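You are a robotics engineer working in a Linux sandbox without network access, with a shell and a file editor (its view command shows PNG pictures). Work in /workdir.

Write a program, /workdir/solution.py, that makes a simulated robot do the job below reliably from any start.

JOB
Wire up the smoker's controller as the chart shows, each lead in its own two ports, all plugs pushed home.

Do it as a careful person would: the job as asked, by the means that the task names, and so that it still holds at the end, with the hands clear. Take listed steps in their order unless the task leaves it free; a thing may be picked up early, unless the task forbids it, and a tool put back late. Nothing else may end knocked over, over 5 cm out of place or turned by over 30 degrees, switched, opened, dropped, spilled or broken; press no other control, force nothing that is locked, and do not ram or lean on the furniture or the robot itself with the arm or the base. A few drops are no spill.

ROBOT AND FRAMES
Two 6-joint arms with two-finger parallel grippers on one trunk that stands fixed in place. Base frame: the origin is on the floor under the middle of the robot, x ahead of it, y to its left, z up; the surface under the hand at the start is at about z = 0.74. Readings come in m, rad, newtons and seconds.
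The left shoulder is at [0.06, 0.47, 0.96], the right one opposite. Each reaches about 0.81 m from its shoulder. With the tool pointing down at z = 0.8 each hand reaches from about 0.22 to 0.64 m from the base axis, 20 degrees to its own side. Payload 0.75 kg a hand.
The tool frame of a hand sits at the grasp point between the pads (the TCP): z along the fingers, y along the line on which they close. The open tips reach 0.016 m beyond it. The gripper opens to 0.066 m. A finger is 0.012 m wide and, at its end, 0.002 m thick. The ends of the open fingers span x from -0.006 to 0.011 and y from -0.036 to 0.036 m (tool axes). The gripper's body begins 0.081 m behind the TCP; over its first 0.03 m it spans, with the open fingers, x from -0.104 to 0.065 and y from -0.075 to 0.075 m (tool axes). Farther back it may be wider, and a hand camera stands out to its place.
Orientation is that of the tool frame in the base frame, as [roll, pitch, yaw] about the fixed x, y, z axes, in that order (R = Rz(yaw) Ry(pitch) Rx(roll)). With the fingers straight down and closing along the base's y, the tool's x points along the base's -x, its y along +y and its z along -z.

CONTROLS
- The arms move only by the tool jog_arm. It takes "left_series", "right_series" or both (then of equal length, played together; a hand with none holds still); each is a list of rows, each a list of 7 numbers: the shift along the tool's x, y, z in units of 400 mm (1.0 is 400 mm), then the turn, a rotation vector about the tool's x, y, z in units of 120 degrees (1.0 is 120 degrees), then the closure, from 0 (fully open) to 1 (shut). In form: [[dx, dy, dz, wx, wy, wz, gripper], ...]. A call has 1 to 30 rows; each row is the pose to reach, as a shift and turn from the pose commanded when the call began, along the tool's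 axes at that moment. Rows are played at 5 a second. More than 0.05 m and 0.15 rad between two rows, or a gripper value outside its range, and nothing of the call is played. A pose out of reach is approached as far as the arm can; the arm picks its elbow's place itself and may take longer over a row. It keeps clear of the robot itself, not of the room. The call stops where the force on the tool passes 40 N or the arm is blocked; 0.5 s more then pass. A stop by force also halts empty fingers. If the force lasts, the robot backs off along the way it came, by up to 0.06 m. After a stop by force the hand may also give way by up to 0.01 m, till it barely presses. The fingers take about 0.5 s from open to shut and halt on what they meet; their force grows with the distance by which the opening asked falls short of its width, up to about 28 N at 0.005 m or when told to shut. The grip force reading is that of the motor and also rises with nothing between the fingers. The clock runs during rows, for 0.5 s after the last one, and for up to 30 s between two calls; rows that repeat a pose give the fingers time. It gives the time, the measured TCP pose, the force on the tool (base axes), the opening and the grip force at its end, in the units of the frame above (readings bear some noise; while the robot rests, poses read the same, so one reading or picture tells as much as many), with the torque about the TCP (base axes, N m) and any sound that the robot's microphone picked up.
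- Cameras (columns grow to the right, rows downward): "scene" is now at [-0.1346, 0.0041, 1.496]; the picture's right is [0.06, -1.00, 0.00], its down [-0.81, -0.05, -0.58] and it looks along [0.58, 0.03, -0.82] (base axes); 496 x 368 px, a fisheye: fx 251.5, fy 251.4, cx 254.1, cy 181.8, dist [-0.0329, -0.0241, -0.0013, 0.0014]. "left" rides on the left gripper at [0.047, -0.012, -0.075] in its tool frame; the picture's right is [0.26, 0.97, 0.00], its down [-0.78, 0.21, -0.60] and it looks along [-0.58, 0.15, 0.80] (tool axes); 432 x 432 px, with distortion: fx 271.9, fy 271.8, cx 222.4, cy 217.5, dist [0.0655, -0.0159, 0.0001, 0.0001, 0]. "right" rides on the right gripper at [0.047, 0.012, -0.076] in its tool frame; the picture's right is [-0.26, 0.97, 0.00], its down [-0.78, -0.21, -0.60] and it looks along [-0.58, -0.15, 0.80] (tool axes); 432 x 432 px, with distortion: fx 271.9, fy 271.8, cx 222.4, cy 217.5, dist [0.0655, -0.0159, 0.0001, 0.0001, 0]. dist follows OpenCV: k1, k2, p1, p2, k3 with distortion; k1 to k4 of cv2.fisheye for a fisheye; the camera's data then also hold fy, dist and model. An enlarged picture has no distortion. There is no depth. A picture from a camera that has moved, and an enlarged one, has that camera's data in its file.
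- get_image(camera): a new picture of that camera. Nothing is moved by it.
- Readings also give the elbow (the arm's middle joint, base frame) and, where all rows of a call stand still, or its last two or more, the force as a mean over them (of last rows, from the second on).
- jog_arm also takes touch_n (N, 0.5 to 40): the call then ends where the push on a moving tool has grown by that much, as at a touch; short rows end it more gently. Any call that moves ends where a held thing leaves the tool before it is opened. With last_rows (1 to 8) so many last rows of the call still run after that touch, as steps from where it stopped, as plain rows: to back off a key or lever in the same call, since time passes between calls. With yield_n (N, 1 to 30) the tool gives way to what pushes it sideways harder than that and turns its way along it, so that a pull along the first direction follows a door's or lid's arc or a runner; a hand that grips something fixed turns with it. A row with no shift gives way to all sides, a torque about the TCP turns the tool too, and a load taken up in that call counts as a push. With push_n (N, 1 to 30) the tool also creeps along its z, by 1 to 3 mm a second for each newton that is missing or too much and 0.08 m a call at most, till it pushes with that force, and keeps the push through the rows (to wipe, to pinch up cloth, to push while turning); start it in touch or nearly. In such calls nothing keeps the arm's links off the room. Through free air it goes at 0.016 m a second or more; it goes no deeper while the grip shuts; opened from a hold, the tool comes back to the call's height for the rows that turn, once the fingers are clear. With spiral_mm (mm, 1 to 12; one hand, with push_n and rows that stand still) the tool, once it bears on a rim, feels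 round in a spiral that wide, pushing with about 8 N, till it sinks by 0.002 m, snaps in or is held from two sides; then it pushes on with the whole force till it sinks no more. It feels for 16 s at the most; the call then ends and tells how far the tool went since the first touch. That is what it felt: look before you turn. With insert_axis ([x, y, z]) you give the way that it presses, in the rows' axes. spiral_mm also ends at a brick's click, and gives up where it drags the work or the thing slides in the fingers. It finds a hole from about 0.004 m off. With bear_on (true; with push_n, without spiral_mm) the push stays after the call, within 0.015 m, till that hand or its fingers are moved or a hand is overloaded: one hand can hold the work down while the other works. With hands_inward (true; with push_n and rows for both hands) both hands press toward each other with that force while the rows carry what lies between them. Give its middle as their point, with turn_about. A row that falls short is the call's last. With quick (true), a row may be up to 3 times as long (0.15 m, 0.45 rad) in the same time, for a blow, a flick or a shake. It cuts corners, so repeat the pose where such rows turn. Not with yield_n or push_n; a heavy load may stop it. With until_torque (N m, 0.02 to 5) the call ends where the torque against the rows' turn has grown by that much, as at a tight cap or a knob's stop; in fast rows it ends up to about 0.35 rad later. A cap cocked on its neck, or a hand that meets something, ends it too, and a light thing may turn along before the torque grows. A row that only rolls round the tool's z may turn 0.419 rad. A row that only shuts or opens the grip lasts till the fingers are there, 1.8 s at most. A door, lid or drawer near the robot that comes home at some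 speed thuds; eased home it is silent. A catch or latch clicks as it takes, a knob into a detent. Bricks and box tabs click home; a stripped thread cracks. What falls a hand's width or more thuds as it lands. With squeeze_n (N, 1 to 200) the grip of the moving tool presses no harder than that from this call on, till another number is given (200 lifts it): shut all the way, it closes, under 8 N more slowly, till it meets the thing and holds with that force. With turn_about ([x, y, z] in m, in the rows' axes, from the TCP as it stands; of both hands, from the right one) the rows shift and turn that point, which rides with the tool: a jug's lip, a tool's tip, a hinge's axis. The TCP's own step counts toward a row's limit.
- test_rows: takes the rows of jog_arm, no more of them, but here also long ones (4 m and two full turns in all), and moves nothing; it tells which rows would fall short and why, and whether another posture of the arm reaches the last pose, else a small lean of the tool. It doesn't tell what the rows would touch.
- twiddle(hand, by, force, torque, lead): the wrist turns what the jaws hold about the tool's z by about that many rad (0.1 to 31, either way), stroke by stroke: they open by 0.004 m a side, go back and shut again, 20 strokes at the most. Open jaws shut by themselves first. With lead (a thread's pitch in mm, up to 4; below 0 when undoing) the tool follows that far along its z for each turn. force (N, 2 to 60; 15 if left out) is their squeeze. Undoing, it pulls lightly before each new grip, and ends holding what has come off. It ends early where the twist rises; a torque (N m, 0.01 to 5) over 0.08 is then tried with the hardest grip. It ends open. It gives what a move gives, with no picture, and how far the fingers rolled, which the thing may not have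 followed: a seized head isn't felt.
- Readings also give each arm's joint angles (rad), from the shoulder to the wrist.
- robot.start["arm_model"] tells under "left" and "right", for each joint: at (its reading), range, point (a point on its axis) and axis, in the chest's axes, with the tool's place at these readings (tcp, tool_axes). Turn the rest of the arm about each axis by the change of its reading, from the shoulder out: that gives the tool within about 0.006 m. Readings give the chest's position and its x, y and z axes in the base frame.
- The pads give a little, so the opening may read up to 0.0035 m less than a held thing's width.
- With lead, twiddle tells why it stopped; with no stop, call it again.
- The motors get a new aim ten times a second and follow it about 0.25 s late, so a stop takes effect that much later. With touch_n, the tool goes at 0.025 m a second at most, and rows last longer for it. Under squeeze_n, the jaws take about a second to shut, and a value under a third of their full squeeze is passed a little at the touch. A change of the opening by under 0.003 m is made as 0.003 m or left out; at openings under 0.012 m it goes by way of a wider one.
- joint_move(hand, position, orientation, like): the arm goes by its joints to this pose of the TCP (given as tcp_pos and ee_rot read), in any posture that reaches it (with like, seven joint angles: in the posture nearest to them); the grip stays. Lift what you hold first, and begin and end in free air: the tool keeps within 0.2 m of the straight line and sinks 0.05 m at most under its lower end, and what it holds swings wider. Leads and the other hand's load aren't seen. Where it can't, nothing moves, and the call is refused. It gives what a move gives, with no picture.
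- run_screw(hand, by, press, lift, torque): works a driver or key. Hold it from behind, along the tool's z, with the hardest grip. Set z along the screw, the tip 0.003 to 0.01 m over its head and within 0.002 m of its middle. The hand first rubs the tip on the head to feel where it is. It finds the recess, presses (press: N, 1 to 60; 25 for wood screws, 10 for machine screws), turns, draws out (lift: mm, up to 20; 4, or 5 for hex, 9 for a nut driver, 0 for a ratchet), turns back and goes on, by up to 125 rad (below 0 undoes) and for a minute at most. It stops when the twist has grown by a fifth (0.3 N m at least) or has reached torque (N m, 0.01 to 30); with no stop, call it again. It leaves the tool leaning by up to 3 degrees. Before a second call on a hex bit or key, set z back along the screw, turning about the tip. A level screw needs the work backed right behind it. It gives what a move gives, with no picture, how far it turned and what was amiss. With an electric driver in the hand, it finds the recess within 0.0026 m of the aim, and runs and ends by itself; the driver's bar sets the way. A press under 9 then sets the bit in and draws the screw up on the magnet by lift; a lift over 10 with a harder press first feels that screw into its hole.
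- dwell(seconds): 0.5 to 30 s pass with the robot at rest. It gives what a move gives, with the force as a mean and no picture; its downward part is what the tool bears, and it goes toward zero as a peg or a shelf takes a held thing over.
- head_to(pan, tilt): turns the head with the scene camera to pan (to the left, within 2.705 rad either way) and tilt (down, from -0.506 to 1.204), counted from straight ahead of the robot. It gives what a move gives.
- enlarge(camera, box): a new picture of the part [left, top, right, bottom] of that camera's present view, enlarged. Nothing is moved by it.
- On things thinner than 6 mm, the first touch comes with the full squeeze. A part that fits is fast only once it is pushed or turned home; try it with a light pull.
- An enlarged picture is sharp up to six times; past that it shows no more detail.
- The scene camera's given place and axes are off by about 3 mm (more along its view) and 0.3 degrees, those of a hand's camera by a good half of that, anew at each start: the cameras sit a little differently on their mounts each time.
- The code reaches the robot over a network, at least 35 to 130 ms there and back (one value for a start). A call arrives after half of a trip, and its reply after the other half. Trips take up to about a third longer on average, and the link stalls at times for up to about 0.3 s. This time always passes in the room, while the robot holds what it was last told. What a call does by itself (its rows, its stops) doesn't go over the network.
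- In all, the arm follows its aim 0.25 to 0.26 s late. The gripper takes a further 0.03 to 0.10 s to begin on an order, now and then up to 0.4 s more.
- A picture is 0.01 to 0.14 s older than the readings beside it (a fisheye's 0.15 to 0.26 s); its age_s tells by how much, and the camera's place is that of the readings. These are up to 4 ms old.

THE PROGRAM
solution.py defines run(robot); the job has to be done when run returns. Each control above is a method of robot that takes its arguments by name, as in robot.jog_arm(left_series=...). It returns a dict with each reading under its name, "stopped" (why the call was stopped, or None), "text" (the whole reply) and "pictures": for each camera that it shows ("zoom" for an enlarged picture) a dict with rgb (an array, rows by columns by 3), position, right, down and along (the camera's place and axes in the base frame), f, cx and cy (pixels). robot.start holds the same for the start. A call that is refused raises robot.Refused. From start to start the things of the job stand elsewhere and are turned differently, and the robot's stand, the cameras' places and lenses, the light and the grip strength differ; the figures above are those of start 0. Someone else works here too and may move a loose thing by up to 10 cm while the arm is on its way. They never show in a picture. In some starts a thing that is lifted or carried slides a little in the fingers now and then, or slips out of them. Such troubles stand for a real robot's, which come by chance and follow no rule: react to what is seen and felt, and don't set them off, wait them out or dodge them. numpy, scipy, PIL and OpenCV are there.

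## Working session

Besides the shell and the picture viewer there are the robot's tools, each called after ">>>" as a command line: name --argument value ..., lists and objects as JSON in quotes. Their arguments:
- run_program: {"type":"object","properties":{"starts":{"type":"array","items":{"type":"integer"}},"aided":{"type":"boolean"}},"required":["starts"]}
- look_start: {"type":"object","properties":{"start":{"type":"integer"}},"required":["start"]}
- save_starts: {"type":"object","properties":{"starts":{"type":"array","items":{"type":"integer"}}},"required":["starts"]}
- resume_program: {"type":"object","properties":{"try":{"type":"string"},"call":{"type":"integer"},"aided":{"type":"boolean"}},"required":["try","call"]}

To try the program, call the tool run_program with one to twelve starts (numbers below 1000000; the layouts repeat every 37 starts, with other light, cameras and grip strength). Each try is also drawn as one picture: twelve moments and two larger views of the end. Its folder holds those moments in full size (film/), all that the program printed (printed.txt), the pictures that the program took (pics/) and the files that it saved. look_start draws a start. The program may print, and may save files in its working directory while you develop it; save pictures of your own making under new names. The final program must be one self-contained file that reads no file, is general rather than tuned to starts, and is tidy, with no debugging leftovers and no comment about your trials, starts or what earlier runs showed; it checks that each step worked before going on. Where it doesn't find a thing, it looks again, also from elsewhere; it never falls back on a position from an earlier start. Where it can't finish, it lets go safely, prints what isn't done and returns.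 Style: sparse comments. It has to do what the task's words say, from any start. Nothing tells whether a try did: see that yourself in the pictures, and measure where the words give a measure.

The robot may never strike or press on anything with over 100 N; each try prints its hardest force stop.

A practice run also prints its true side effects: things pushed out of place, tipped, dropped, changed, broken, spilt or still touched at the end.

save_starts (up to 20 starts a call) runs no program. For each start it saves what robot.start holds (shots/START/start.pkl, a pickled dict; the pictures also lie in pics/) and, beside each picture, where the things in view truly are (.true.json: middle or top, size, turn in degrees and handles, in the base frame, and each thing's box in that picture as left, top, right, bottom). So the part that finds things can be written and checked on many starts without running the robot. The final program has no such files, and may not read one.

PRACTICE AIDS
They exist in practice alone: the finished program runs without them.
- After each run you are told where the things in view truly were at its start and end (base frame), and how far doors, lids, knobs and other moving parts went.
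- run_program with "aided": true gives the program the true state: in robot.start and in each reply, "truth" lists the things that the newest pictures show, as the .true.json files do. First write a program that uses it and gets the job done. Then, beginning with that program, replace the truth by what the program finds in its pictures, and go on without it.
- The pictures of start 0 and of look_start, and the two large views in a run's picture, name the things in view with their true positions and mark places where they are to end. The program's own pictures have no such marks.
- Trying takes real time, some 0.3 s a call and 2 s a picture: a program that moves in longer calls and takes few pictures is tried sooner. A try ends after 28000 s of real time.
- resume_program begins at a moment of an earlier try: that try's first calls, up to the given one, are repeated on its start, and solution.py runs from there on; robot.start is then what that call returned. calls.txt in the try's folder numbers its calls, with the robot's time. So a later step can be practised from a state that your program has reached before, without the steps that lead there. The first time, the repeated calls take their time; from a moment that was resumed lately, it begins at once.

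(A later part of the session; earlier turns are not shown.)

```bash
cd /workdir; ls; wc -l src/*.py; cat src/09_job.py | sed -n 1,400p
```

```text
__pycache__
dev
pics
runs
shots
solution.py
src
src_021
src_022
src_025
src_029
src_030
src_032
src_034
src_037
start0
  155 src/01_geom.py
   94 src/02_view.py
   86 src/03_board.py
  122 src/04_locate.py
  174 src/05_plugs.py
   62 src/06_chart.py
  196 src/07_arm.py
  389 src/08_plan.py
  724 src/09_job.py
 2002 total

# The job

VIEWS = ((15, 38, True, 0.22), (55, 30, True, 0.2), (-15, 35, True, 0.21), (-40, 8, False, 0.2),
         (-30, 28, False, 0.19), (10, 15, False, 0.19), (-85, 35, True, 0.205))
AHEAD = 0.028  # a plug waits this far in front of its port
APPROACHES = (0.018, 0.0, -0.014)  # and comes down this far in front of it, in turn
TRAILING = ((0.22, 0.285, 0.1), (0.09, 0.225, 0.6), (0, 0.135, 1))  # way back, height and wrist's turn as a lead is laid out
RINGS = np.array([[0.00364, 0.0026], [0.00355, 0.002554]])  # radii of wide and narrow ports, on a box and on the controller
GIVE = -0.0005  # how far below the lid a pin that rests on it is read to be
TOUCH = 9.5  # the upward force that tells of the fingertips on the table
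NARROWEST = 0.0115  # the least opening that a held plug reads
ENTERED, HOME = 0.0062, 0.0009  # the gap under a plug whose pin is in, and under one that is home


class Job:
    def __init__(self, robot):
        self.robot, self.mishaps = robot, (Trouble, robot.Refused, ValueError, cv2.error)
        self.arms = {hand: Arm(robot, hand) for hand in SIDE}
        self.board = self.room = self.wiring = None
        self.loose, self.strands, self.covered, self.urgency = {}, {}, {}, {}
        self.failures, self.shifts, self.raked, self.sought, self.trail, self.sighted = [], [], [], [], [], {}
        self.doubted, self.seatings, self.heights = set(), [0] * len(PORTS), {}

    def park(self, arm):
        goal = arm.solve(placed(leaning(0, 0, False), np.zeros(3), [0.3, 0.54 * SIDE[arm.hand], 1.04]))
        if np.abs(goal - arm.q).max() > 0.1:
            self.room.travel(arm, goal) if self.room else arm.follow([goal])

    def scene(self, pts=None, pad=0):
        if pts is None:
            view = self.wide = View(self.robot.get_image(camera='scene')['pictures']['scene'])
            self.white = white_point(view.rgb)
        else:
            view = View(self.robot.enlarge(camera='scene', box=self.wide.box(pts, pad))['pictures']['zoom'])
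        view.white = self.white
        if self.board:
            view.T = view.given @ self.board.camera_error
        return view

    def turn_head(self, pan, tilt):
        self.robot.head_to(pan=pan, tilt=tilt)
        self.robot.dwell(seconds=0.5)
        return self.scene()

    def find_board(self):
        for arm in self.arms.values():
            self.park(arm)
        for pan, tilt in ((0, 0.85), (0.15, 0.75), (-0.15, 0.95), (0, 0.65)):
            fit, T = spot_board(self.turn_head(pan, tilt))
            if fit > 0.5:
                try:
                    self.board = Board(T, [self.scene(apply(T, [0.03, y, BOX_TOP]), 44) for y in (0.235, 0, -0.235)])
                except Trouble:
                    continue
                self.wide.T = self.wide.given @ self.board.camera_error
                self.room = Room(self.board)
                return
        raise Trouble('the board was not found')

    def read_wiring(self):
        for pan, tilt in ((0, 0.85), (0, 0.5), (-0.4, 0.65), (0.4, 0.65)):
            self.turn_head(pan, tilt)
            for y in (0, -0.25, 0.25):
                wide = self.scene(apply(self.board.T, [[0.25, y - 0.33, 0.87], [0.25, y + 0.33, 0.87]]))
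                rows = stripes(wide, self.board)
                if len(rows) >= 3:
                    ends = np.array([uv for _, uv in rows])
                    ends += (ends[:, 1:] - ends[:, :1]) * [[-0.25], [0.75]]
                    self.wiring = read_chart(self.scene(wide.eye + wide.rays(ends), 8), self.board)
                if self.wiring:
                    for box, port in self.wiring.values():
                        self.board.pins[port] = self.board.pins[box]
                    return self.turn_head(0, 0.85)
        raise Trouble('the chart could not be read')

    def viewpoint(self, arm, azimuth, tilt, camera_up, distance):
        side = SIDE[arm.hand]
        eye = inv(arm.T) @ arm.camera(arm.q)
        point = apply(eye, unit(arm.lens.sights(arm.lens.size * [0.52, 0.3])) * distance)
        for y in np.arange(0.1, 0.3, 0.02):
            target = apply(self.board.T, [0.02, y * side, BOX_TOP])
            T = placed(leaning(rad(azimuth) * side, rad(tilt), camera_up), point, target)
            q = arm.solve(T, 0.15)
            if q is not None and q[2] > 0.6 and min(self.room.clearance(arm.hand, T, SPAN)) > (0.03 if arm.sightings else 0.05):
                return q
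        return None

    def calibrate(self, arm):
        for spec in VIEWS:
            q = self.viewpoint(arm, *spec)
            if q is None:
                continue
            self.room.travel(arm, q, 0.03 if len(arm.sightings) > 1 else 0.05)
            arm.play([], hold=1)
            view = arm.look()
            if len(arm.sightings) < 2:
                rough_place(view, self.board)
            covariance = locate(view, self.board, (0.02, 0.08), (0.016, 0.006, 0.002), 0.7)
            if covariance is not None:
                arm.learn(view, covariance)
        if len(arm.sightings) < 4:
            raise Trouble(f'the {arm.hand} camera does not find the board')
        say(arm.hand, len(arm.sightings), np.round(np.degrees(arm.fix[:6]), 2), np.round(arm.fix[6:] * 1000, 1))
        self.park(arm)

    def rested(self, view, plug):
        """Raise a plug along the line of sight to whatever it lies on."""
        known = self.sighted.get(plug.colour)
        if known and norm(view.behind(known.centre, LYING) - plug.centre) < 0.012 and known.axis @ plug.axis > 0.8:
            return known
        for block in [UNIT, *BOXES, BASE]:
            centre = view.behind(plug.centre, block[4] + RADIUS)
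            if within(self.board.local(centre), block):
                return Plug(plug.colour, centre, plug.axis, plug.fit - 0.1)
        if within(self.board.local(plug.centre - plug.axis * BODY / 2), BASE):
            return Plug(plug.colour, view.behind(plug.centre, LYING + 0.008), plug.axis - UP * 0.4, plug.fit - 0.1)
        return plug

    def overview(self):
        front, middle = self.board.T[:2, 3]
        return [self.scene([front - 0.09, middle + y, LYING] + STAR * [0.18, 0.21, 0], 2) for y in (0.4, 0, -0.4)]

    def survey(self, views):
        """Find the loose plugs and the cables on the table."""
        cells = grid(0.17, self.board.T[0, 3] + 0.13, -0.85, 0.85, 0.001, LYING)
        local = self.board.local(cells)
        img = mosaic(views, cells)[0] / views[0].white
        img[within(local, (0.075, 1, -0.39, 0.39)) | ~within(local, TABLETOP)] = 0
        masks = {colour: lead_mask(img, colour) for colour in COLOURS}
        for colour, mask in masks.items():
            standing = [views[0].behind(self.board.ports[i] + UP * BODY / 2, LYING) for i in self.wiring[colour] if i in self.room.seated]
            self.loose[colour] = [self.rested(views[0], p) for p in spot_plugs(mask, cells, colour)
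                                  if all(norm(p.centre - s) > 0.025 for s in standing)][:3]
            self.strands[colour] = views[0].behind(cells[(mask > 0.5) & ~within(local, (-0.03, 1, -0.36, 0.36))][::3], CABLE)
            self.covered[colour] = crossings_under(masks, colour)
        say('survey', *[f'{c[:3]}{self.covered[c]}:' + ','.join(f'{p.centre[0]:.3f}/{p.centre[1]:.3f}/{np.degrees(bearing(p.axis)):.0f}/{p.fit:.2f}' for p in self.loose[c]) for c in COLOURS if self.loose[c]])

    def brink(self, pts):
        """How far points lie from the table's front edge."""
        return self.board.local(pts)[..., 0] - TABLETOP[0]

    def search(self, colours):
        """Look over the table with the hands' cameras till a move with one of these leads is found."""
        for arm in self.arms.values():
            arm.fingers(SPAN)
            for x, y in product((-0.2, -0.05), (0.55, 0.3, 0.05)):
                point = apply(arm.mount, [0, 0, 0.3])
                target = [self.board.T[0, 3] + x, y * SIDE[arm.hand], TABLE]
                poses = [arm.solve(placed(leaning(rad(azimuth) * SIDE[arm.hand], rad(tilt), False), point, target), 0.1)
                         for tilt in (-30, -15, 0) for azimuth in (0, -40, 40)]
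                if free := [q for q in poses if q is not None and self.room.margins(arm, q, SPAN).min() > 0.04]:
                    self.room.travel(arm, free[0])
                    known = dict(self.strands)
                    self.survey([arm.look()])
                    self.strands = {colour: np.vstack([pts, self.strands[colour]]) for colour, pts in known.items()}
                    self.loose = {colour: self.loose[colour] for colour in colours}
                    if move := self.choose(False):
                        self.park(arm)
                        return move
            self.park(arm)
        return None

    def sight(self, arm, plug, spread):
        """The plug as the hand's camera sees it, if it still is within the spread of where it was."""
        view = arm.look(plug.centre + spread * STAR, 6)
        found, pin = [], self.board.pins[self.wiring[plug.colour][0]]
        for z in np.unique(np.maximum(plug.centre[2] + np.array([-0.02, 0, 0.02, 0.04]), min(plug.centre[2], LYING))):
            middle = view.behind(plug.centre, z)
            cells = grid(-spread, spread, -spread, spread, 0.001, 0) + middle
            img = view.sample(cells, blur(view.rgb, 0.0004 * view.f / norm(middle - view.eye)))[0] / view.white
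            found += spot_plugs(lead_mask(img, plug.colour), cells, plug.colour)
        fits = [] if plug.fit < 1 else [fit_plug(view, plug, lambda p: resting(p, pin))]
        if found:
            guess = max(found, key=lambda p: p.fit - 3 * norm((p.centre - plug.centre)[:2]) + 0.1 * p.axis @ plug.axis)
            propped = Plug(plug.colour, view.behind(guess.centre, guess.centre[2] + 0.006), guess.axis - UP * 0.4)
            fits += [fit_plug(view, start, lambda p: resting(p, pin)) for start in (guess, propped)]
        seen = max(fits, key=lambda p: p.fit - 0.08 * abs(p.axis[2]) + 0.1 * p.axis @ plug.axis, default=None)
        if seen is None or seen.fit < 0.4:
            raise Trouble(f'the {plug.colour} plug is not in plain view where it was')
        say(' sight', len(found), seen.fit, seen.centre, seen.axis)
        return Plug(plug.colour, seen.centre, seen.axis, 1.0)

    def in_hand(self, arm, held):
        """The held plug, in tool axes, as the hand's camera sees it now."""
        if arm.width < 0.004:
            raise Trouble(f'the {held.colour} plug has slipped out')
        view = arm.look(held.moved(arm.T).rims(), 26)
        tool = arm.tool(view.q)

        def fitted(centre, axis):
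            def pinched(p):
                p = p.moved(inv(tool))
                return np.r_[(p.centre - held.centre) / 0.006, (p.axis - axis) / [0.2, 0.05, 0.2]]

            return fit_plug(view, Plug(held.colour, centre, axis).moved(tool), pinched, among_leads=among_leads).moved(inv(tool))

        def likely(p):
            return p.fit - 0.6 * norm(p.axis - held.axis) - 12 * norm(p.centre - held.centre)

        for among_leads in (False, True):
            fits = []
            for slide, turn in ((0, 0), (0.005, 0), (-0.005, 0), (0, 0.3), (0, -0.3), (0.01, 0), (-0.01, 0)):
                fits.append(fitted(held.centre + held.axis * slide, ry(turn) @ held.axis))
                if fits[-1].fit > 0.55 and norm(fits[-1].centre - held.centre - held.axis * slide) < 0.002:
                    break
            seen = max(fits, key=likely)
            # a lean toward the camera has nearly the outline of the same lean away from it
            line = unit((seen.centre - apply(inv(tool), view.eye)) * [1, 0, 1])
            seen = max(seen, fitted(seen.centre, seen.axis - 2 * line * (seen.axis @ line)), key=likely)
            if seen.fit > 0.5 or norm(seen.centre - held.centre) < 0.002:
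                break
        say(' in hand', len(fits), seen.fit, seen.centre * 1000, np.degrees(np.arcsin(seen.axis[1:])), arm.width)
        if seen.fit < 0.25:
            raise Trouble(f'the {held.colour} plug is not seen in the fingers')
        return seen

    def carry(self, arm, path, step=0.03):
        self.trail += [arm.q] + list(path[:-1])
        arm.follow(path, step)

    def grasp(self, grip):
        arm, plug, planner = grip.arm, grip.plug, Planner(self)
        self.room.travel(arm, arm.reach(lifted(grip_pose(plug, grip.tilt, grip.yaw, grip.flip, grip.roll), 0.08)))
        arm.fingers(0.04)
        for spread, height in ((0.06, 0.03), (0.036, 0.011), (0.03, 0)):
            self.sighted.pop(plug.colour, None)
            plug = self.sighted[plug.colour] = self.sight(arm, plug, spread)
            if height > 0.02:
                planned, grip = grip, planner.grip(arm, plug, grip.tilt, grip.flip, spare=0.001, rolls=side_leans(grip.tilt))
                if grip.cost > planned.cost + 4:
                    raise Trouble(f'the {plug.colour} plug lies otherwise than it seemed')
                arm.closure = 1 - grip.opening / SPAN
            goal = grip_pose(plug, grip.tilt, grip.yaw, grip.flip, grip.roll)
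            if planner.crowding(arm, lifted(goal, 0.002), grip.opening - 0.003, -0.002) >= NEVER:
                raise Trouble(f'the {plug.colour} plug has moved')
            if not height:
                arm.settle(lifted(goal, 0.01), 0.002, 2)
            arm.line(lifted(goal, height), 0.02 if height else 0.005)
        if arm.borne < TOUCH:
            arm.settle(goal, 0.0015, 1)
        if arm.borne > TOUCH:
            arm.line(shifted(arm.T, UP * 0.0012), free=False)
        say(' down', np.degrees([grip.tilt, grip.yaw, grip.roll]), grip.opening, twist(goal, arm.T)[:3] * 1000, arm.reply[arm.hand + '_force'])
        del self.sighted[plug.colour]
        self.pinch(arm, plug.colour, grip.opening)
        self.carry(arm, arm.slide([np.clip(self.board.T[0, 3] - 0.15 - plug.centre[0], -0.015, 0.015), 0, 0.05]), 0.02)
        return self.in_hand(arm, gripped(plug.colour, grip.tilt, grip.flip))

    def pinch(self, arm, colour, opening):
        arm.fingers(0, 4)
        if not NARROWEST < arm.width < 0.0144:
            arm.fingers(opening)
            raise Trouble(f'the fingers did not shut on the {colour} plug alone')

    def rake(self, grip):
        arm, tip, way = grip.arm, grip.plug.centre, grip.plug.axis
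        T = rake_pose(tip, way, grip.yaw)
        self.raked.append(tip)
        self.room.travel(arm, arm.reach(shifted(T, -T[:3, 2] * 0.08)))
        arm.fingers(0)
        arm.settle(shifted(T, -T[:3, 2] * 0.02))
        arm.line(T, 0.005, free=False)
        say(' rake', np.degrees(grip.yaw), twist(T, arm.T)[:3] * 1000, arm.reply[arm.hand + '_force'])
        arm.line(shifted(T, way * RAKE), 0.008, free=False)
        say(' raked', twist(T, arm.T)[:3] * 1000, arm.reply[arm.hand + '_force'])

    def unplug(self, grip):
        """Take a seated plug and draw it out."""
        arm, azimuth, held = grip.arm, grip.yaw, gripped(grip.plug.colour, grip.tilt)
        port = int(norm(self.board.ports - grip.plug.face, axis=1).argmin())
        plug, T = grip.plug, upright(held, azimuth, grip.plug.face)
        self.room.travel(arm, arm.reach(shifted(T, -T[:3, 2] * 0.06)), 0.012)
        arm.fingers(RELEASE + 0.004)
        for back in (0.035, 0.018, 0):
            plug = self.standing(arm, plug, grip.plug.face - UP * 0.001)
            goal = shifted(upright(held, azimuth, plug.face), -T[:3, 2] * back)
            arm.line(goal, 0.01)
        arm.settle(goal, 0.0015, 1)
        self.pinch(arm, plug.colour, RELEASE)
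        self.doubted.add(port)
        start = arm.T
        for force in (8, 11, 14, 17, 20, 24):
            with suppress(Trouble):  # the jerk as it comes out may end the call
                arm.press(shifted(start, UP * (max(arm.T[2, 3] - start[2, 3], 0) + 0.002)), held.centre, UP * force)
            say(' pull', force, twist(start, arm.T)[:3] * 1000, arm.reply[arm.hand + '_force'], arm.width, arm.heard)
            if out := 'pop' in arm.heard or arm.T[2, 3] > start[2, 3] + 0.009:
                break
        arm.relax()
        if not out or arm.width < NARROWEST:
            raise Trouble(f'the {plug.colour} plug does not come out in the fingers')
        arm.line(shifted(start, UP * 0.03), 0.008, free=False)
        del self.room.seated[port]
        self.doubted.discard(port)
        arm.line(shifted(start, [-AHEAD, 0, 0.042]))
        self.trail = [arm.slide([-0.05, 0, -0.035])[-1], arm.slide([-0.05, 0, 0])[-1]]
        return self.in_hand(arm, held)

    def standing(self, arm, plug, mouth):
        """A seated plug as the hand's camera sees it; its mirror image in the lid is ruled out by the mouth's height."""
        view = arm.look(plug.rims(), 30)

        def erect(p):
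            return np.r_[(p.centre - plug.centre) / 0.008, p.axis[:2] / 0.03, max(mouth[2] - 0.0007 - p.face[2], 0) / 0.0001]

        middle, aside = mouth + UP * BODY / 2, view.T[:3, 0] * 0.005
        starts = [plug.centre, middle, middle + UP * 0.004, middle + UP * 0.009, middle + aside, middle - aside]
        seen = max((fit_plug(view, Plug(plug.colour, start, -UP), erect) for start in starts), key=lambda p: p.fit)
        say(' stands', seen.fit, (seen.face - mouth) * 1000)
        if seen.fit < 0.3 or norm((seen.face - mouth)[:2]) > 0.01:
            raise Trouble(f'the {plug.colour} plug is not seen in its port')
        return seen

    def hover(self, arm, held, port, azimuth):
        """The joints that hold the plug in front of its port, at the azimuth that suits the actual grip."""
        planner = Planner(self)
        cost, azimuth = min((planner.stance(arm, held, port, az) + 6 * (az - azimuth) ** 2, az) for az in rad(np.arange(-60, 61, 5)))
        if cost >= NEVER or held.axis[2] < 0.35 and port >= 6:  # the camera would see the dark lid edge-on
            raise Trouble(f'the {held.colour} plug sits badly in the fingers')
        return arm.reach(upright(held, azimuth, self.board.ports[port] + [-AHEAD, 0, 0.042])), azimuth

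    def hoist(self, arm, held):
        """Where to raise a plug so that its lead leaves the table."""
        plug = held.moved(arm.T)
        top, front = plug.centre - plug.axis * 0.05, self.board.T[0, 3]
        return np.array([max(np.clip(top[0], front - 0.17, front - 0.12), 0.3), top[1], TABLE + 0.34])

    def lay_over(self, arm, held, port, azimuth, lay):
        """Lift the lead clear, then lower it so that its free plug comes to lie out from the port."""
        goal, azimuth = self.hover(arm, held, port, azimuth)
        base, out = self.board.ports[port] * [1, 1, 0] + UP * TABLE, heading(lay)
        closing = upright(held, azimuth, np.zeros(3))[:3, 1]
        side = np.sign(closing @ out)

        def raised(toward, lean, swing, reach):
            return arm.solve(dangling(held, azimuth, swing, toward, lean, (base + out * reach) * [1, 1, 0] + UP * ALOFT))

        def hangs_free(path):
            down = np.array([-arm.tool(q)[2, :3] for q in path])
            behind, aside = down @ np.cross(held.axis, [0, -1, 0]), down[:, 1] * side
            return not np.any((behind > 0.12) & (aside < 0.3 * behind))

        for reach, swing, via, lean in product((0.17, 0.15, 0.13), SWINGS, (None, 45, 0), LEANS):
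            high = first = raised(out, lean, swing, reach)
            if via is not None:
                first = raised(unit(heading(azimuth) + closing * side * np.tan(rad(via))), lean, swing, reach)
            if high is None or first is None:
                continue
            path = arm.sweep(arm.q, held.centre, [(self.hoist(arm, held), 0.5)], first)
            path += [] if via is None else arm.sweep(first, held.centre, [], high)
            descent = arm.sweep(high, held.centre, [(base + out * 0.9 * reach + UP * 0.24, 0.1), (base + out * 0.55 * reach + UP * 0.16, 0.7)], goal)
            if hangs_free(path + descent) and self.room.passable(arm, [arm.q] + path + descent, arm.width, 0.008):
                say(' lay', via, round(np.degrees(lean)), round(np.degrees(swing)), reach, len(path), len(descent))
                self.carry(arm, path)
                self.carry(arm, descent, 0.018)
                return azimuth
        raise Trouble(f'no way was found to carry the {held.colour} lead')

    def in_front(self, point):
        return apply(self.board.T, np.minimum(self.board.local(point), [-0.1, 9, 9]))

    def bring_over(self, arm, held, port, azimuth):
        """Carry a plug whose other end is in, within the length of its lead."""
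        goal, azimuth = self.hover(arm, held, port, azimuth)
        anchor = self.board.ports[sum(self.wiring[held.colour]) - port] + UP * BODY / 2
        longest = max(norm(held.moved(arm.tool(goal)).centre - anchor), 0.25)

        def tethered(point):
            return anchor + (point - anchor) * min(1, longest / norm(point - anchor))

        here = held.moved(arm.T).centre
        near = tethered(self.board.ports[port] + UP * 0.06 - heading(azimuth / 2) * 0.07)
        for height, share in ((0.13, 0.5), (0.16, 0.5), (0.13, 0.2), (0.16, 0.85), (0.2, 0.3), (0.2, 0.7)):
            turning = tethered(self.in_front((0.8 * here + 0.2 * near) * [1, 1, 0] + UP * (TABLE + height)))
            path = arm.sweep(arm.q, held.centre, [(turning, share), (near, 1)], goal)
            if (max(norm(held.moved(arm.tool(q)).centre - anchor) for q in path) < max(longest, norm(here - anchor)) + 0.008
                    and self.room.passable(arm, [arm.q] + path, arm.width, 0.008)):
                say(' bring', height, share, len(path))
                self.carry(arm, path, 0.022)
                return azimuth
        raise Trouble(f'no way was found to carry the {held.colour} plug')

    def lower(self, arm, held, T, paths):
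        """Carry a plug to a pose on the table by the first of these paths that is free."""
        for path in paths:
            if self.room.passable(arm, [arm.q] + path, arm.width, 0.008):
                self.carry(arm, path, 0.022)
                return arm.line(shifted(T, UP * 0.001), 0.01)
        raise Trouble(f'no way was found to move the {held.colour} plug')

    def set_down(self, arm, held, flip):
        """Lay a plug where it can be taken well; a loose lead is lifted clear, and let go only well on the table."""
        cost, T = Planner(self).resting_place(arm, held, flip)
        if cost >= NEVER:
            raise Trouble(f'no place was found for the {held.colour} plug')
        plug, here, goal = held.moved(T), held.moved(arm.T).centre, arm.reach(shifted(T, UP * 0.04))
        say(' set down', cost, plug.centre, plug.axis)
        if len(self.open_ports(held.colour)) == 1:
            middle = self.in_front((here + plug.centre) * [0.5, 0.5, 0] + UP * max(here[2], LYING + 0.05))
            self.lower(arm, held, T, (arm.sweep(arm.q, held.centre, [(middle + UP * lift, share)], goal)
```

```bash
cd /workdir; sed -n 400,724p src/09_job.py
```

```text
            self.lower(arm, held, T, (arm.sweep(arm.q, held.centre, [(middle + UP * lift, share)], goal)
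                                      for lift in (0, 0.04, 0.08) for share in (0.5, 0.1, 0.9)))
        else:
            high, run = trailing(arm, held, T)
            route = [(plug.centre - plug.axis * back * run + UP * height, share) for back, height, share in TRAILING]
            descent = arm.sweep(high, held.centre, route, goal)
            for _ in range(3):
                self.lower(arm, held, T, (arm.sweep(arm.q, held.centre, [(self.hoist(arm, held), share)], high) + descent
                                          for share in (0.5, 0.1, 0.9)))
                self.trail = []
                self.survey(self.overview())
                say(' brink', run, np.sort(self.brink(self.strands[held.colour]))[SPECK:SPECK + 1])
                if np.sum(self.brink(self.strands[held.colour]) < 0.065) < SPECK:
                    break
        arm.fingers(0.03)
        self.shifts.append(plug)

    def see_mouth(self, arm, port, mouth, reach):
        """The port's place as this arm, in its present posture, has to aim at it, and the weight of that sighting."""
        view = arm.look(mouth + (reach + 0.006) * STAR, 12)
        fit, seen = find_ring(view, mouth, RINGS[int(port >= 6), int(self.board.pins[port] > 0.012)], port >= 6, reach)
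        say(' ring', fit, (seen - self.board.ports[port]) * 1000)
        return [(seen, fit ** 8)] if fit > 0.55 and norm(seen - mouth) < 1.5 * reach else []

    def push(self, arm, held, azimuth, mouth, forces):
        """Push ever harder while the pin sinks; tells whether the plug snapped home."""
        heard, spot, pin = '', mouth, self.board.pins[self.wiring[held.colour][0]]
        face = held.moved(arm.T).face - mouth
        for force in forces:
            arm.press(upright(held, azimuth, spot + UP * max(face[2] - 0.002, 0)), held.centre, -UP * force)
            heard += arm.heard
            before, face = face, held.moved(arm.T).face - mouth
            say('  push', force, face * 1000, arm.reply[arm.hand + '_force'], arm.heard)
            entering = face[2] < (pin - 0.001 if force < 8 else max(ENTERED, before[2] - 0.0012))
            if 'snap' in heard or not entering or face[2] < -0.003 or norm(face[:2]) > 0.004:
                break
            spot = mouth + face * [1, 1, 0]
        arm.relax()
        return 'snap' in heard + arm.heard

    def enter(self, arm, held, port, azimuth):
        """Come in low, under other leads, and dab the pin on the likeliest spots till it goes in."""
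        pin, mouth, seen, stalled = self.board.pins[port], self.board.ports[port], [], False

        def look(reach):
            seen.extend(self.see_mouth(arm, port, mouth, reach))
            return np.average([place for place, _ in seen[-3:]], 0, [weight for _, weight in seen[-3:]]) if seen else mouth

        def tip():
            plug = held.moved(arm.T)
            return plug.face + plug.axis * pin - mouth

        def entered():
            return tip()[2] < ENTERED - pin and norm(tip()[:2]) < 0.006

        for aside in (0, 0.015, -0.015):
            if not seen:
                arm.settle(upright(held, azimuth, mouth + [-AHEAD, aside, 0.042]), 0.01, 1)
                mouth = look(0.012)
        ahead = APPROACHES[self.seatings[port] % len(APPROACHES)]
        arm.follow([arm.reach(upright(held, azimuth, mouth + [-ahead, 0, z])) for z in (0.042, pin + 0.007)], 0.02)
        spots = grid(-0.005, 0.005, -0.005, 0.005, 0.0005, 0)
        untried, touches = np.ones(spots.shape[:2]), []
        for dab in range(14):
            # a lid that is met lower than it looked also lies farther along the line of sight
            likely = heading(azimuth) * np.clip(-1.3 * (np.median(touches or GIVE) - GIVE), -0.003, 0.003)
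            aim = spots.reshape(-1, 3)[blur(untried / (1 + (norm(spots - likely, axis=2) / 0.0015) ** 2) ** 2, 2).argmax()]
            arm.settle(upright(held, azimuth, mouth + aim + UP * (pin + 0.007)), 0.003, 1)
            if dab % 2 == 0:
                mouth, held = look(0.008), self.in_hand(arm, held)
            above = upright(held, azimuth, mouth + aim + UP * (pin + 0.003))
            arm.line(above)
            if norm((tip() - aim)[:2]) > 0.0012:
                arm.line(above)
            arm.line(shifted(above, -UP * 0.006), 0.003, free=False)
            say(' dab', aim[:2] * 1000, tip() * 1000)
            if norm((tip() - aim)[:2]) < 0.0022 or tip()[2] < -0.003:
                if self.push(arm, held, azimuth, mouth + aim, (7, 11, 15)):
                    return held, mouth, True
                if entered():
                    held = self.in_hand(arm, held)
                if entered():
                    spot = mouth + tip() * [0.5, 0.5, 0]
                    arm.line(upright(held, azimuth, spot + UP * (pin + tip()[2])), free=False)
                    snapped = self.push(arm, held, azimuth, spot, (12, 16, 20, 24))
                    held = held if snapped else self.in_hand(arm, held)
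                    if snapped or entered() and (stalled or tip()[2] < 0.002 - pin):
                        return held, mouth, snapped
                    stalled = True
                elif tip()[2] > -0.0035:
                    touches.append(tip()[2])
            untried *= 1 - 0.8 * np.exp(-(norm((spots - 0.6 * tip() - 0.4 * aim)[..., :2], axis=2) / 0.0014) ** 4)
            arm.line(shifted(arm.T, UP * (0.006 - min(tip()[2], 0))), free=False)
        raise Trouble(f'the {held.colour} plug does not enter its port')

    def insert(self, arm, held, port, azimuth):
        held = self.in_hand(arm, held)
        goal, azimuth = self.hover(arm, held, port, azimuth)
        if np.abs(goal - arm.q).max() > 0.1:
            self.carry(arm, arm.sweep(arm.q, held.centre, [], goal), 0.015)
        self.trail.append(arm.q)
        held, mouth, snapped = self.enter(arm, held, port, azimuth)
        self.trail, self.room.seated[port] = [], held.colour
        self.doubted.add(port)
        self.seatings[port] += 1
        self.heights.pop(port, None)
        plug = held.moved(arm.T)
        arm.fingers(RELEASE)
        plug = self.standing(arm, plug, mouth)
        if not snapped and plug.face[2] - mouth[2] > HOME:
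            by_shoulder = Plug(held.colour, PINCH + held.axis * (BODY / 2 + 0.007), held.axis)
            arm.settle(upright(by_shoulder, azimuth, plug.face))
            arm.fingers(0, 4)
            snapped = self.push(arm, by_shoulder, azimuth, plug.face * [1, 1, 0] + UP * mouth[2], (11, 15, 19))
            arm.fingers(RELEASE)
            plug = self.standing(arm, plug, mouth)
        say(' seated', snapped, (plug.face - mouth) * 1000, plug.axis)
        if plug.face[2] - mouth[2] < HOME + 0.0007 * snapped:
            self.doubted.discard(port)

    def put_back(self, arm):
        """Lay whatever is still held where it came from, by the way it came."""
        trail, self.trail = self.trail, []
        if trail and arm.closure > 0.9 and arm.width > 0.004:
            arm.relax()
            arm.follow(arm.slide(UP * 0.025), 0.015, free=False)
            arm.follow(trail[np.abs(np.array(trail) - arm.q).sum(1).argmin()::-1], 0.022)

    def withdraw(self, arm):
        """Let go and take the hand out of the way; where it catches on a lead, go back and leave another way."""
        with suppress(Trouble):
            self.put_back(arm)
        if arm.closure > 0.9:
            arm.fingers(RELEASE)
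        start, back = arm.q, -arm.T[:3, 2]
        for attempt in (0, 2, 3, 4):
            try:
                if attempt:
                    arm.follow([start], 0.015, free=False)
                if arm.T[2, 3] < 0.9:
                    ways = [back * 0.11, back * 0.07, UP * 0.06, back * [0.09, 0.09, 0], back * 0.03]
                    paths = [arm.slide(way) for way in ways[attempt:] + ways[:attempt]]
                    free = [path for path in paths if self.room.passable(arm, [arm.q] + path, arm.width, 0.004)]
                    arm.follow(free[0] if free else arm.slide(UP * 0.06), 0.02)
                return self.park(arm)
            except Trouble as trouble:
                print(f'Leaving another way: {trouble}.')
        raise Trouble(f'the {arm.hand} hand does not get clear')

    def setbacks(self, arm, plug, tilt, yaw):
        """What doubt about this plug, and earlier failures with it, add to the cost of a grip."""
        cost = 2 * ramp(plug.fit, 0.8, 0.55) if plug.fit else 0
        for grip in (move.grip for move in self.failures):
            if grip.plug.colour == plug.colour and norm(grip.plug.centre - plug.centre) < 0.012:
                cost += 1 + 2 * (grip.arm is arm and grip.tilt == tilt) + (grip.arm is arm and grip.yaw == yaw)
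        return cost

    def refusals(self, arm, tilt, port):
        return sum(0.7 + 0.7 * (move.grip.tilt == tilt) for move in self.failures if move.grip.arm is arm and move.port == port)

    def rank(self):
        """How much harder each lead would get by waiting till all others are in."""
        for colour in self.wiring:
            costs = []
            for others in ({}, {i: c for c in self.wiring if c != colour for i in self.wiring[c]}):
                self.room.seated = others
                planner = Planner(self)
                costs.append(min(planner.fresh(arm, colour) for arm in self.arms.values()))
            self.urgency[colour] = min(costs[1] - costs[0], 8)
        self.room.seated = {}

    def open_ports(self, colour):
        return [i for i in self.wiring[colour] if i not in self.room.seated]

    def crossings(self, colour):
        """How much this lead, once in, would lie in the way of ports that are still open."""
        low, high = sorted(PORTS[self.wiring[colour], 1])
        return sum(1 if i >= 6 else 0.3 for i, port in enumerate(PORTS) if low < port[1] < high and i not in self.room.seated)

    def entanglement(self, colour):
        """The cost of lifting a lead from under others; they get dragged, which is worst at the table's edge."""
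        if not self.covered[colour] or not len(self.strands[colour]):
            return 0
        gaps = [np.sort(self.brink(pts))[SPECK] for other, pts in self.strands.items()
                if other != colour and len(self.open_ports(other)) == 2 and len(pts) > SPECK
                and cdist(pts, self.strands[colour]).min() < 0.008]
        return 2.5 * min(self.covered[colour], 2) + 12 * np.clip((0.13 - min(gaps, default=1)) / 0.09, 0, 1)

    def choose(self, undo=True):
        planner, moves = Planner(self), []
        for port in self.doubted if undo else ():
            if self.seatings[port] < 6 and (move := Planner(self).retake(port, len(self.open_ports(self.room.seated[port])) == 1)):
                return move
        for colour, plugs in self.loose.items():
            ports = self.open_ports(colour)
            move = planner.next_step(plugs, ports) if ports else None
            if len(ports) == 1:
                if undo and price(move) > 12:
                    move = Planner(self).retake(sum(self.wiring[colour]) - ports[0], True) or move
                moves.append(move and move._replace(cost=move.cost - 9))
            elif move:
                extra = self.entanglement(colour) + self.crossings(colour) - self.urgency[colour]
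                moves.append(move._replace(cost=move.cost + extra))
        say('options', *[f'{m.grip.plug.colour[:3]}:{m.cost:.1f}' for m in moves if m])
        return cheapest(moves)

    def next_move(self):
        """Leads that the head cannot see may lie at the table's edge, so they are sought before another is begun."""
        self.survey(self.overview())
        move = self.choose()
        unseen = [colour for colour, plugs in self.loose.items()
                  if self.open_ports(colour) and self.sought.count(colour) < 2 and all(plug.fit < 0.7 for plug in plugs)]
        if move and unseen and len(self.room.seated) % 2 == 0 and not self.doubted:
            self.sought += unseen
            say('seeking', *unseen)
            return self.search(unseen) or move
        return move or self.search(COLOURS) or Planner(self).rake()

    def perform(self, move):
        arm, seated = move.grip.arm, move.grip.plug.axis[2] < -0.99
        say('MOVE', self.robot.n, arm.hand, move.grip.plug.colour, move.grip.plug.centre[:2], 'port', move.port, np.degrees([move.grip.tilt, move.grip.yaw, move.azimuth or 0, (move.lay or np.pi) - np.pi]), move.grip.flip, 'UNPLUG' * int(seated) + 'ROLL' * bool(move.grip.roll))
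        if not move.grip.opening:
            return self.rake(move.grip)
        held = self.unplug(move.grip) if seated else self.grasp(move.grip)
        weak = norm(np.cross(held.centre - PINCH, held.axis)) > 0.0065 or abs(held.axis[1]) > 0.11
        if weak and len(self.open_ports(held.colour)) == 2:
            raise Trouble(f'the {held.colour} plug is held by the very tips')
        if weak or move.port is None:
            self.set_down(arm, held, move.grip.flip)
        elif move.lay is not None:
            self.insert(arm, held, move.port, self.lay_over(arm, held, move.port, move.azimuth, move.lay))
        else:
            self.insert(arm, held, move.port, move.azimuth if seated else self.bring_over(arm, held, move.port, move.azimuth))

    def in_port(self, view, colour, port):
        """How well a plug is seen to stand in a port, by its outline or at least its colour, and how far above home."""
        place = self.board.ports[port] + UP * BODY / 2

        def erect(p):
            return np.r_[(p.centre - place) / [0.0001, 0.001, 0.01], p.axis[:2] / 0.02]

        fits = [fit_plug(view, Plug(colour, place + UP * z, -UP), erect, (0.002, 0.001, 0.0005)) for z in (0, 0.004, 0.008)]
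        seen = next(p for p in fits if p.fit > max(other.fit for other in fits) - 0.06)
        shown = view.sample(place + grid(-0.004, 0.004, -0.004, 0.004, 0.001, 0), view.masks[colour])[0]
        return max(seen.fit, shown.mean() / 2), seen.centre[2] - place[2]

    def inspect(self):
        """Look which plugs stand in their ports, and how deep; more strictly after a jerk."""
        upset = any(arm.upset for arm in self.arms.values())
        for arm in self.arms.values():
            arm.upset = False
        report = []  # dev
        for y in (0.235, 0, -0.235):
            view = self.scene(apply(self.board.T, [0, y, BOX_TOP + 0.02]), 40)
            for colour, i in ((c, i) for c, ports in self.wiring.items() for i in ports if abs(PORTS[i, 1] - y) < 0.12):
                fit, height = self.in_port(view, colour, i)
                report += [f'{i}:{fit:.2f}/{height * 1000:.1f}'] * bool(i in self.room.seated or fit > 0.2)  # dev
                if i not in self.room.seated:
                    if fit > 0.55:
                        self.room.seated[i] = colour
                        self.doubted.add(i)
                elif fit < 0.2:
                    print(f'The {colour} plug has come out of its port.')
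                    del self.room.seated[i]
                    self.doubted.discard(i)
                elif fit > 0.55:
                    before = self.heights.setdefault(i, [])
                    usual = max(np.median(before or 0.0005), -0.0004)
                    if height > usual + (0.0012 if upset else 0.002 if fit > 0.65 else 0.003):
                        self.doubted.add(i)
                    before.append(height)
        say('inspect', *report)

    def wire(self):
        for _ in range(48):
            mark(self)
            self.inspect()
            if len(self.room.seated) == len(PORTS) and not self.doubted:
                return
            move = self.next_move()
            if move is None:
                raise Trouble('no way was found to take what is left')
            try:
                self.perform(move)
            except self.mishaps as trouble:
                print(f'Trying again: {trouble}.')
                self.failures.append(move)
            self.withdraw(move.grip.arm)
        raise Trouble('too many tries failed')

    def prepare(self):
        self.find_board()
        self.read_wiring()
        for arm in self.arms.values():
            self.calibrate(arm)
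        self.rank()
        say(self.board.T[:2, 3], self.wiring, self.board.pins[:6], np.array(list(self.urgency.values())))

    def let_go(self):
        for arm in self.arms.values():
            with suppress(*self.mishaps):
                if self.room:
                    self.withdraw(arm)
            with suppress(*self.mishaps):
                arm.fingers(max(arm.width, RELEASE))

    def report(self):
        if not self.wiring:
            return print('Not done: no lead is plugged in.')
        for colour, ports in self.wiring.items():
            for port in ports:
                if port not in self.room.seated or port in self.doubted:
                    print(f"Not done: the {colour} plug is not home in {'the controller' if port >= 6 else 'its box'}.")


def run(robot):
    job = Job(robot)
    try:
        job.prepare()
        job.wire()
        print('All six leads are plugged in as the chart shows.')
    except job.mishaps as trouble:
        print(f'Stopping: {trouble}.')
        job.let_go()
        job.report()
```

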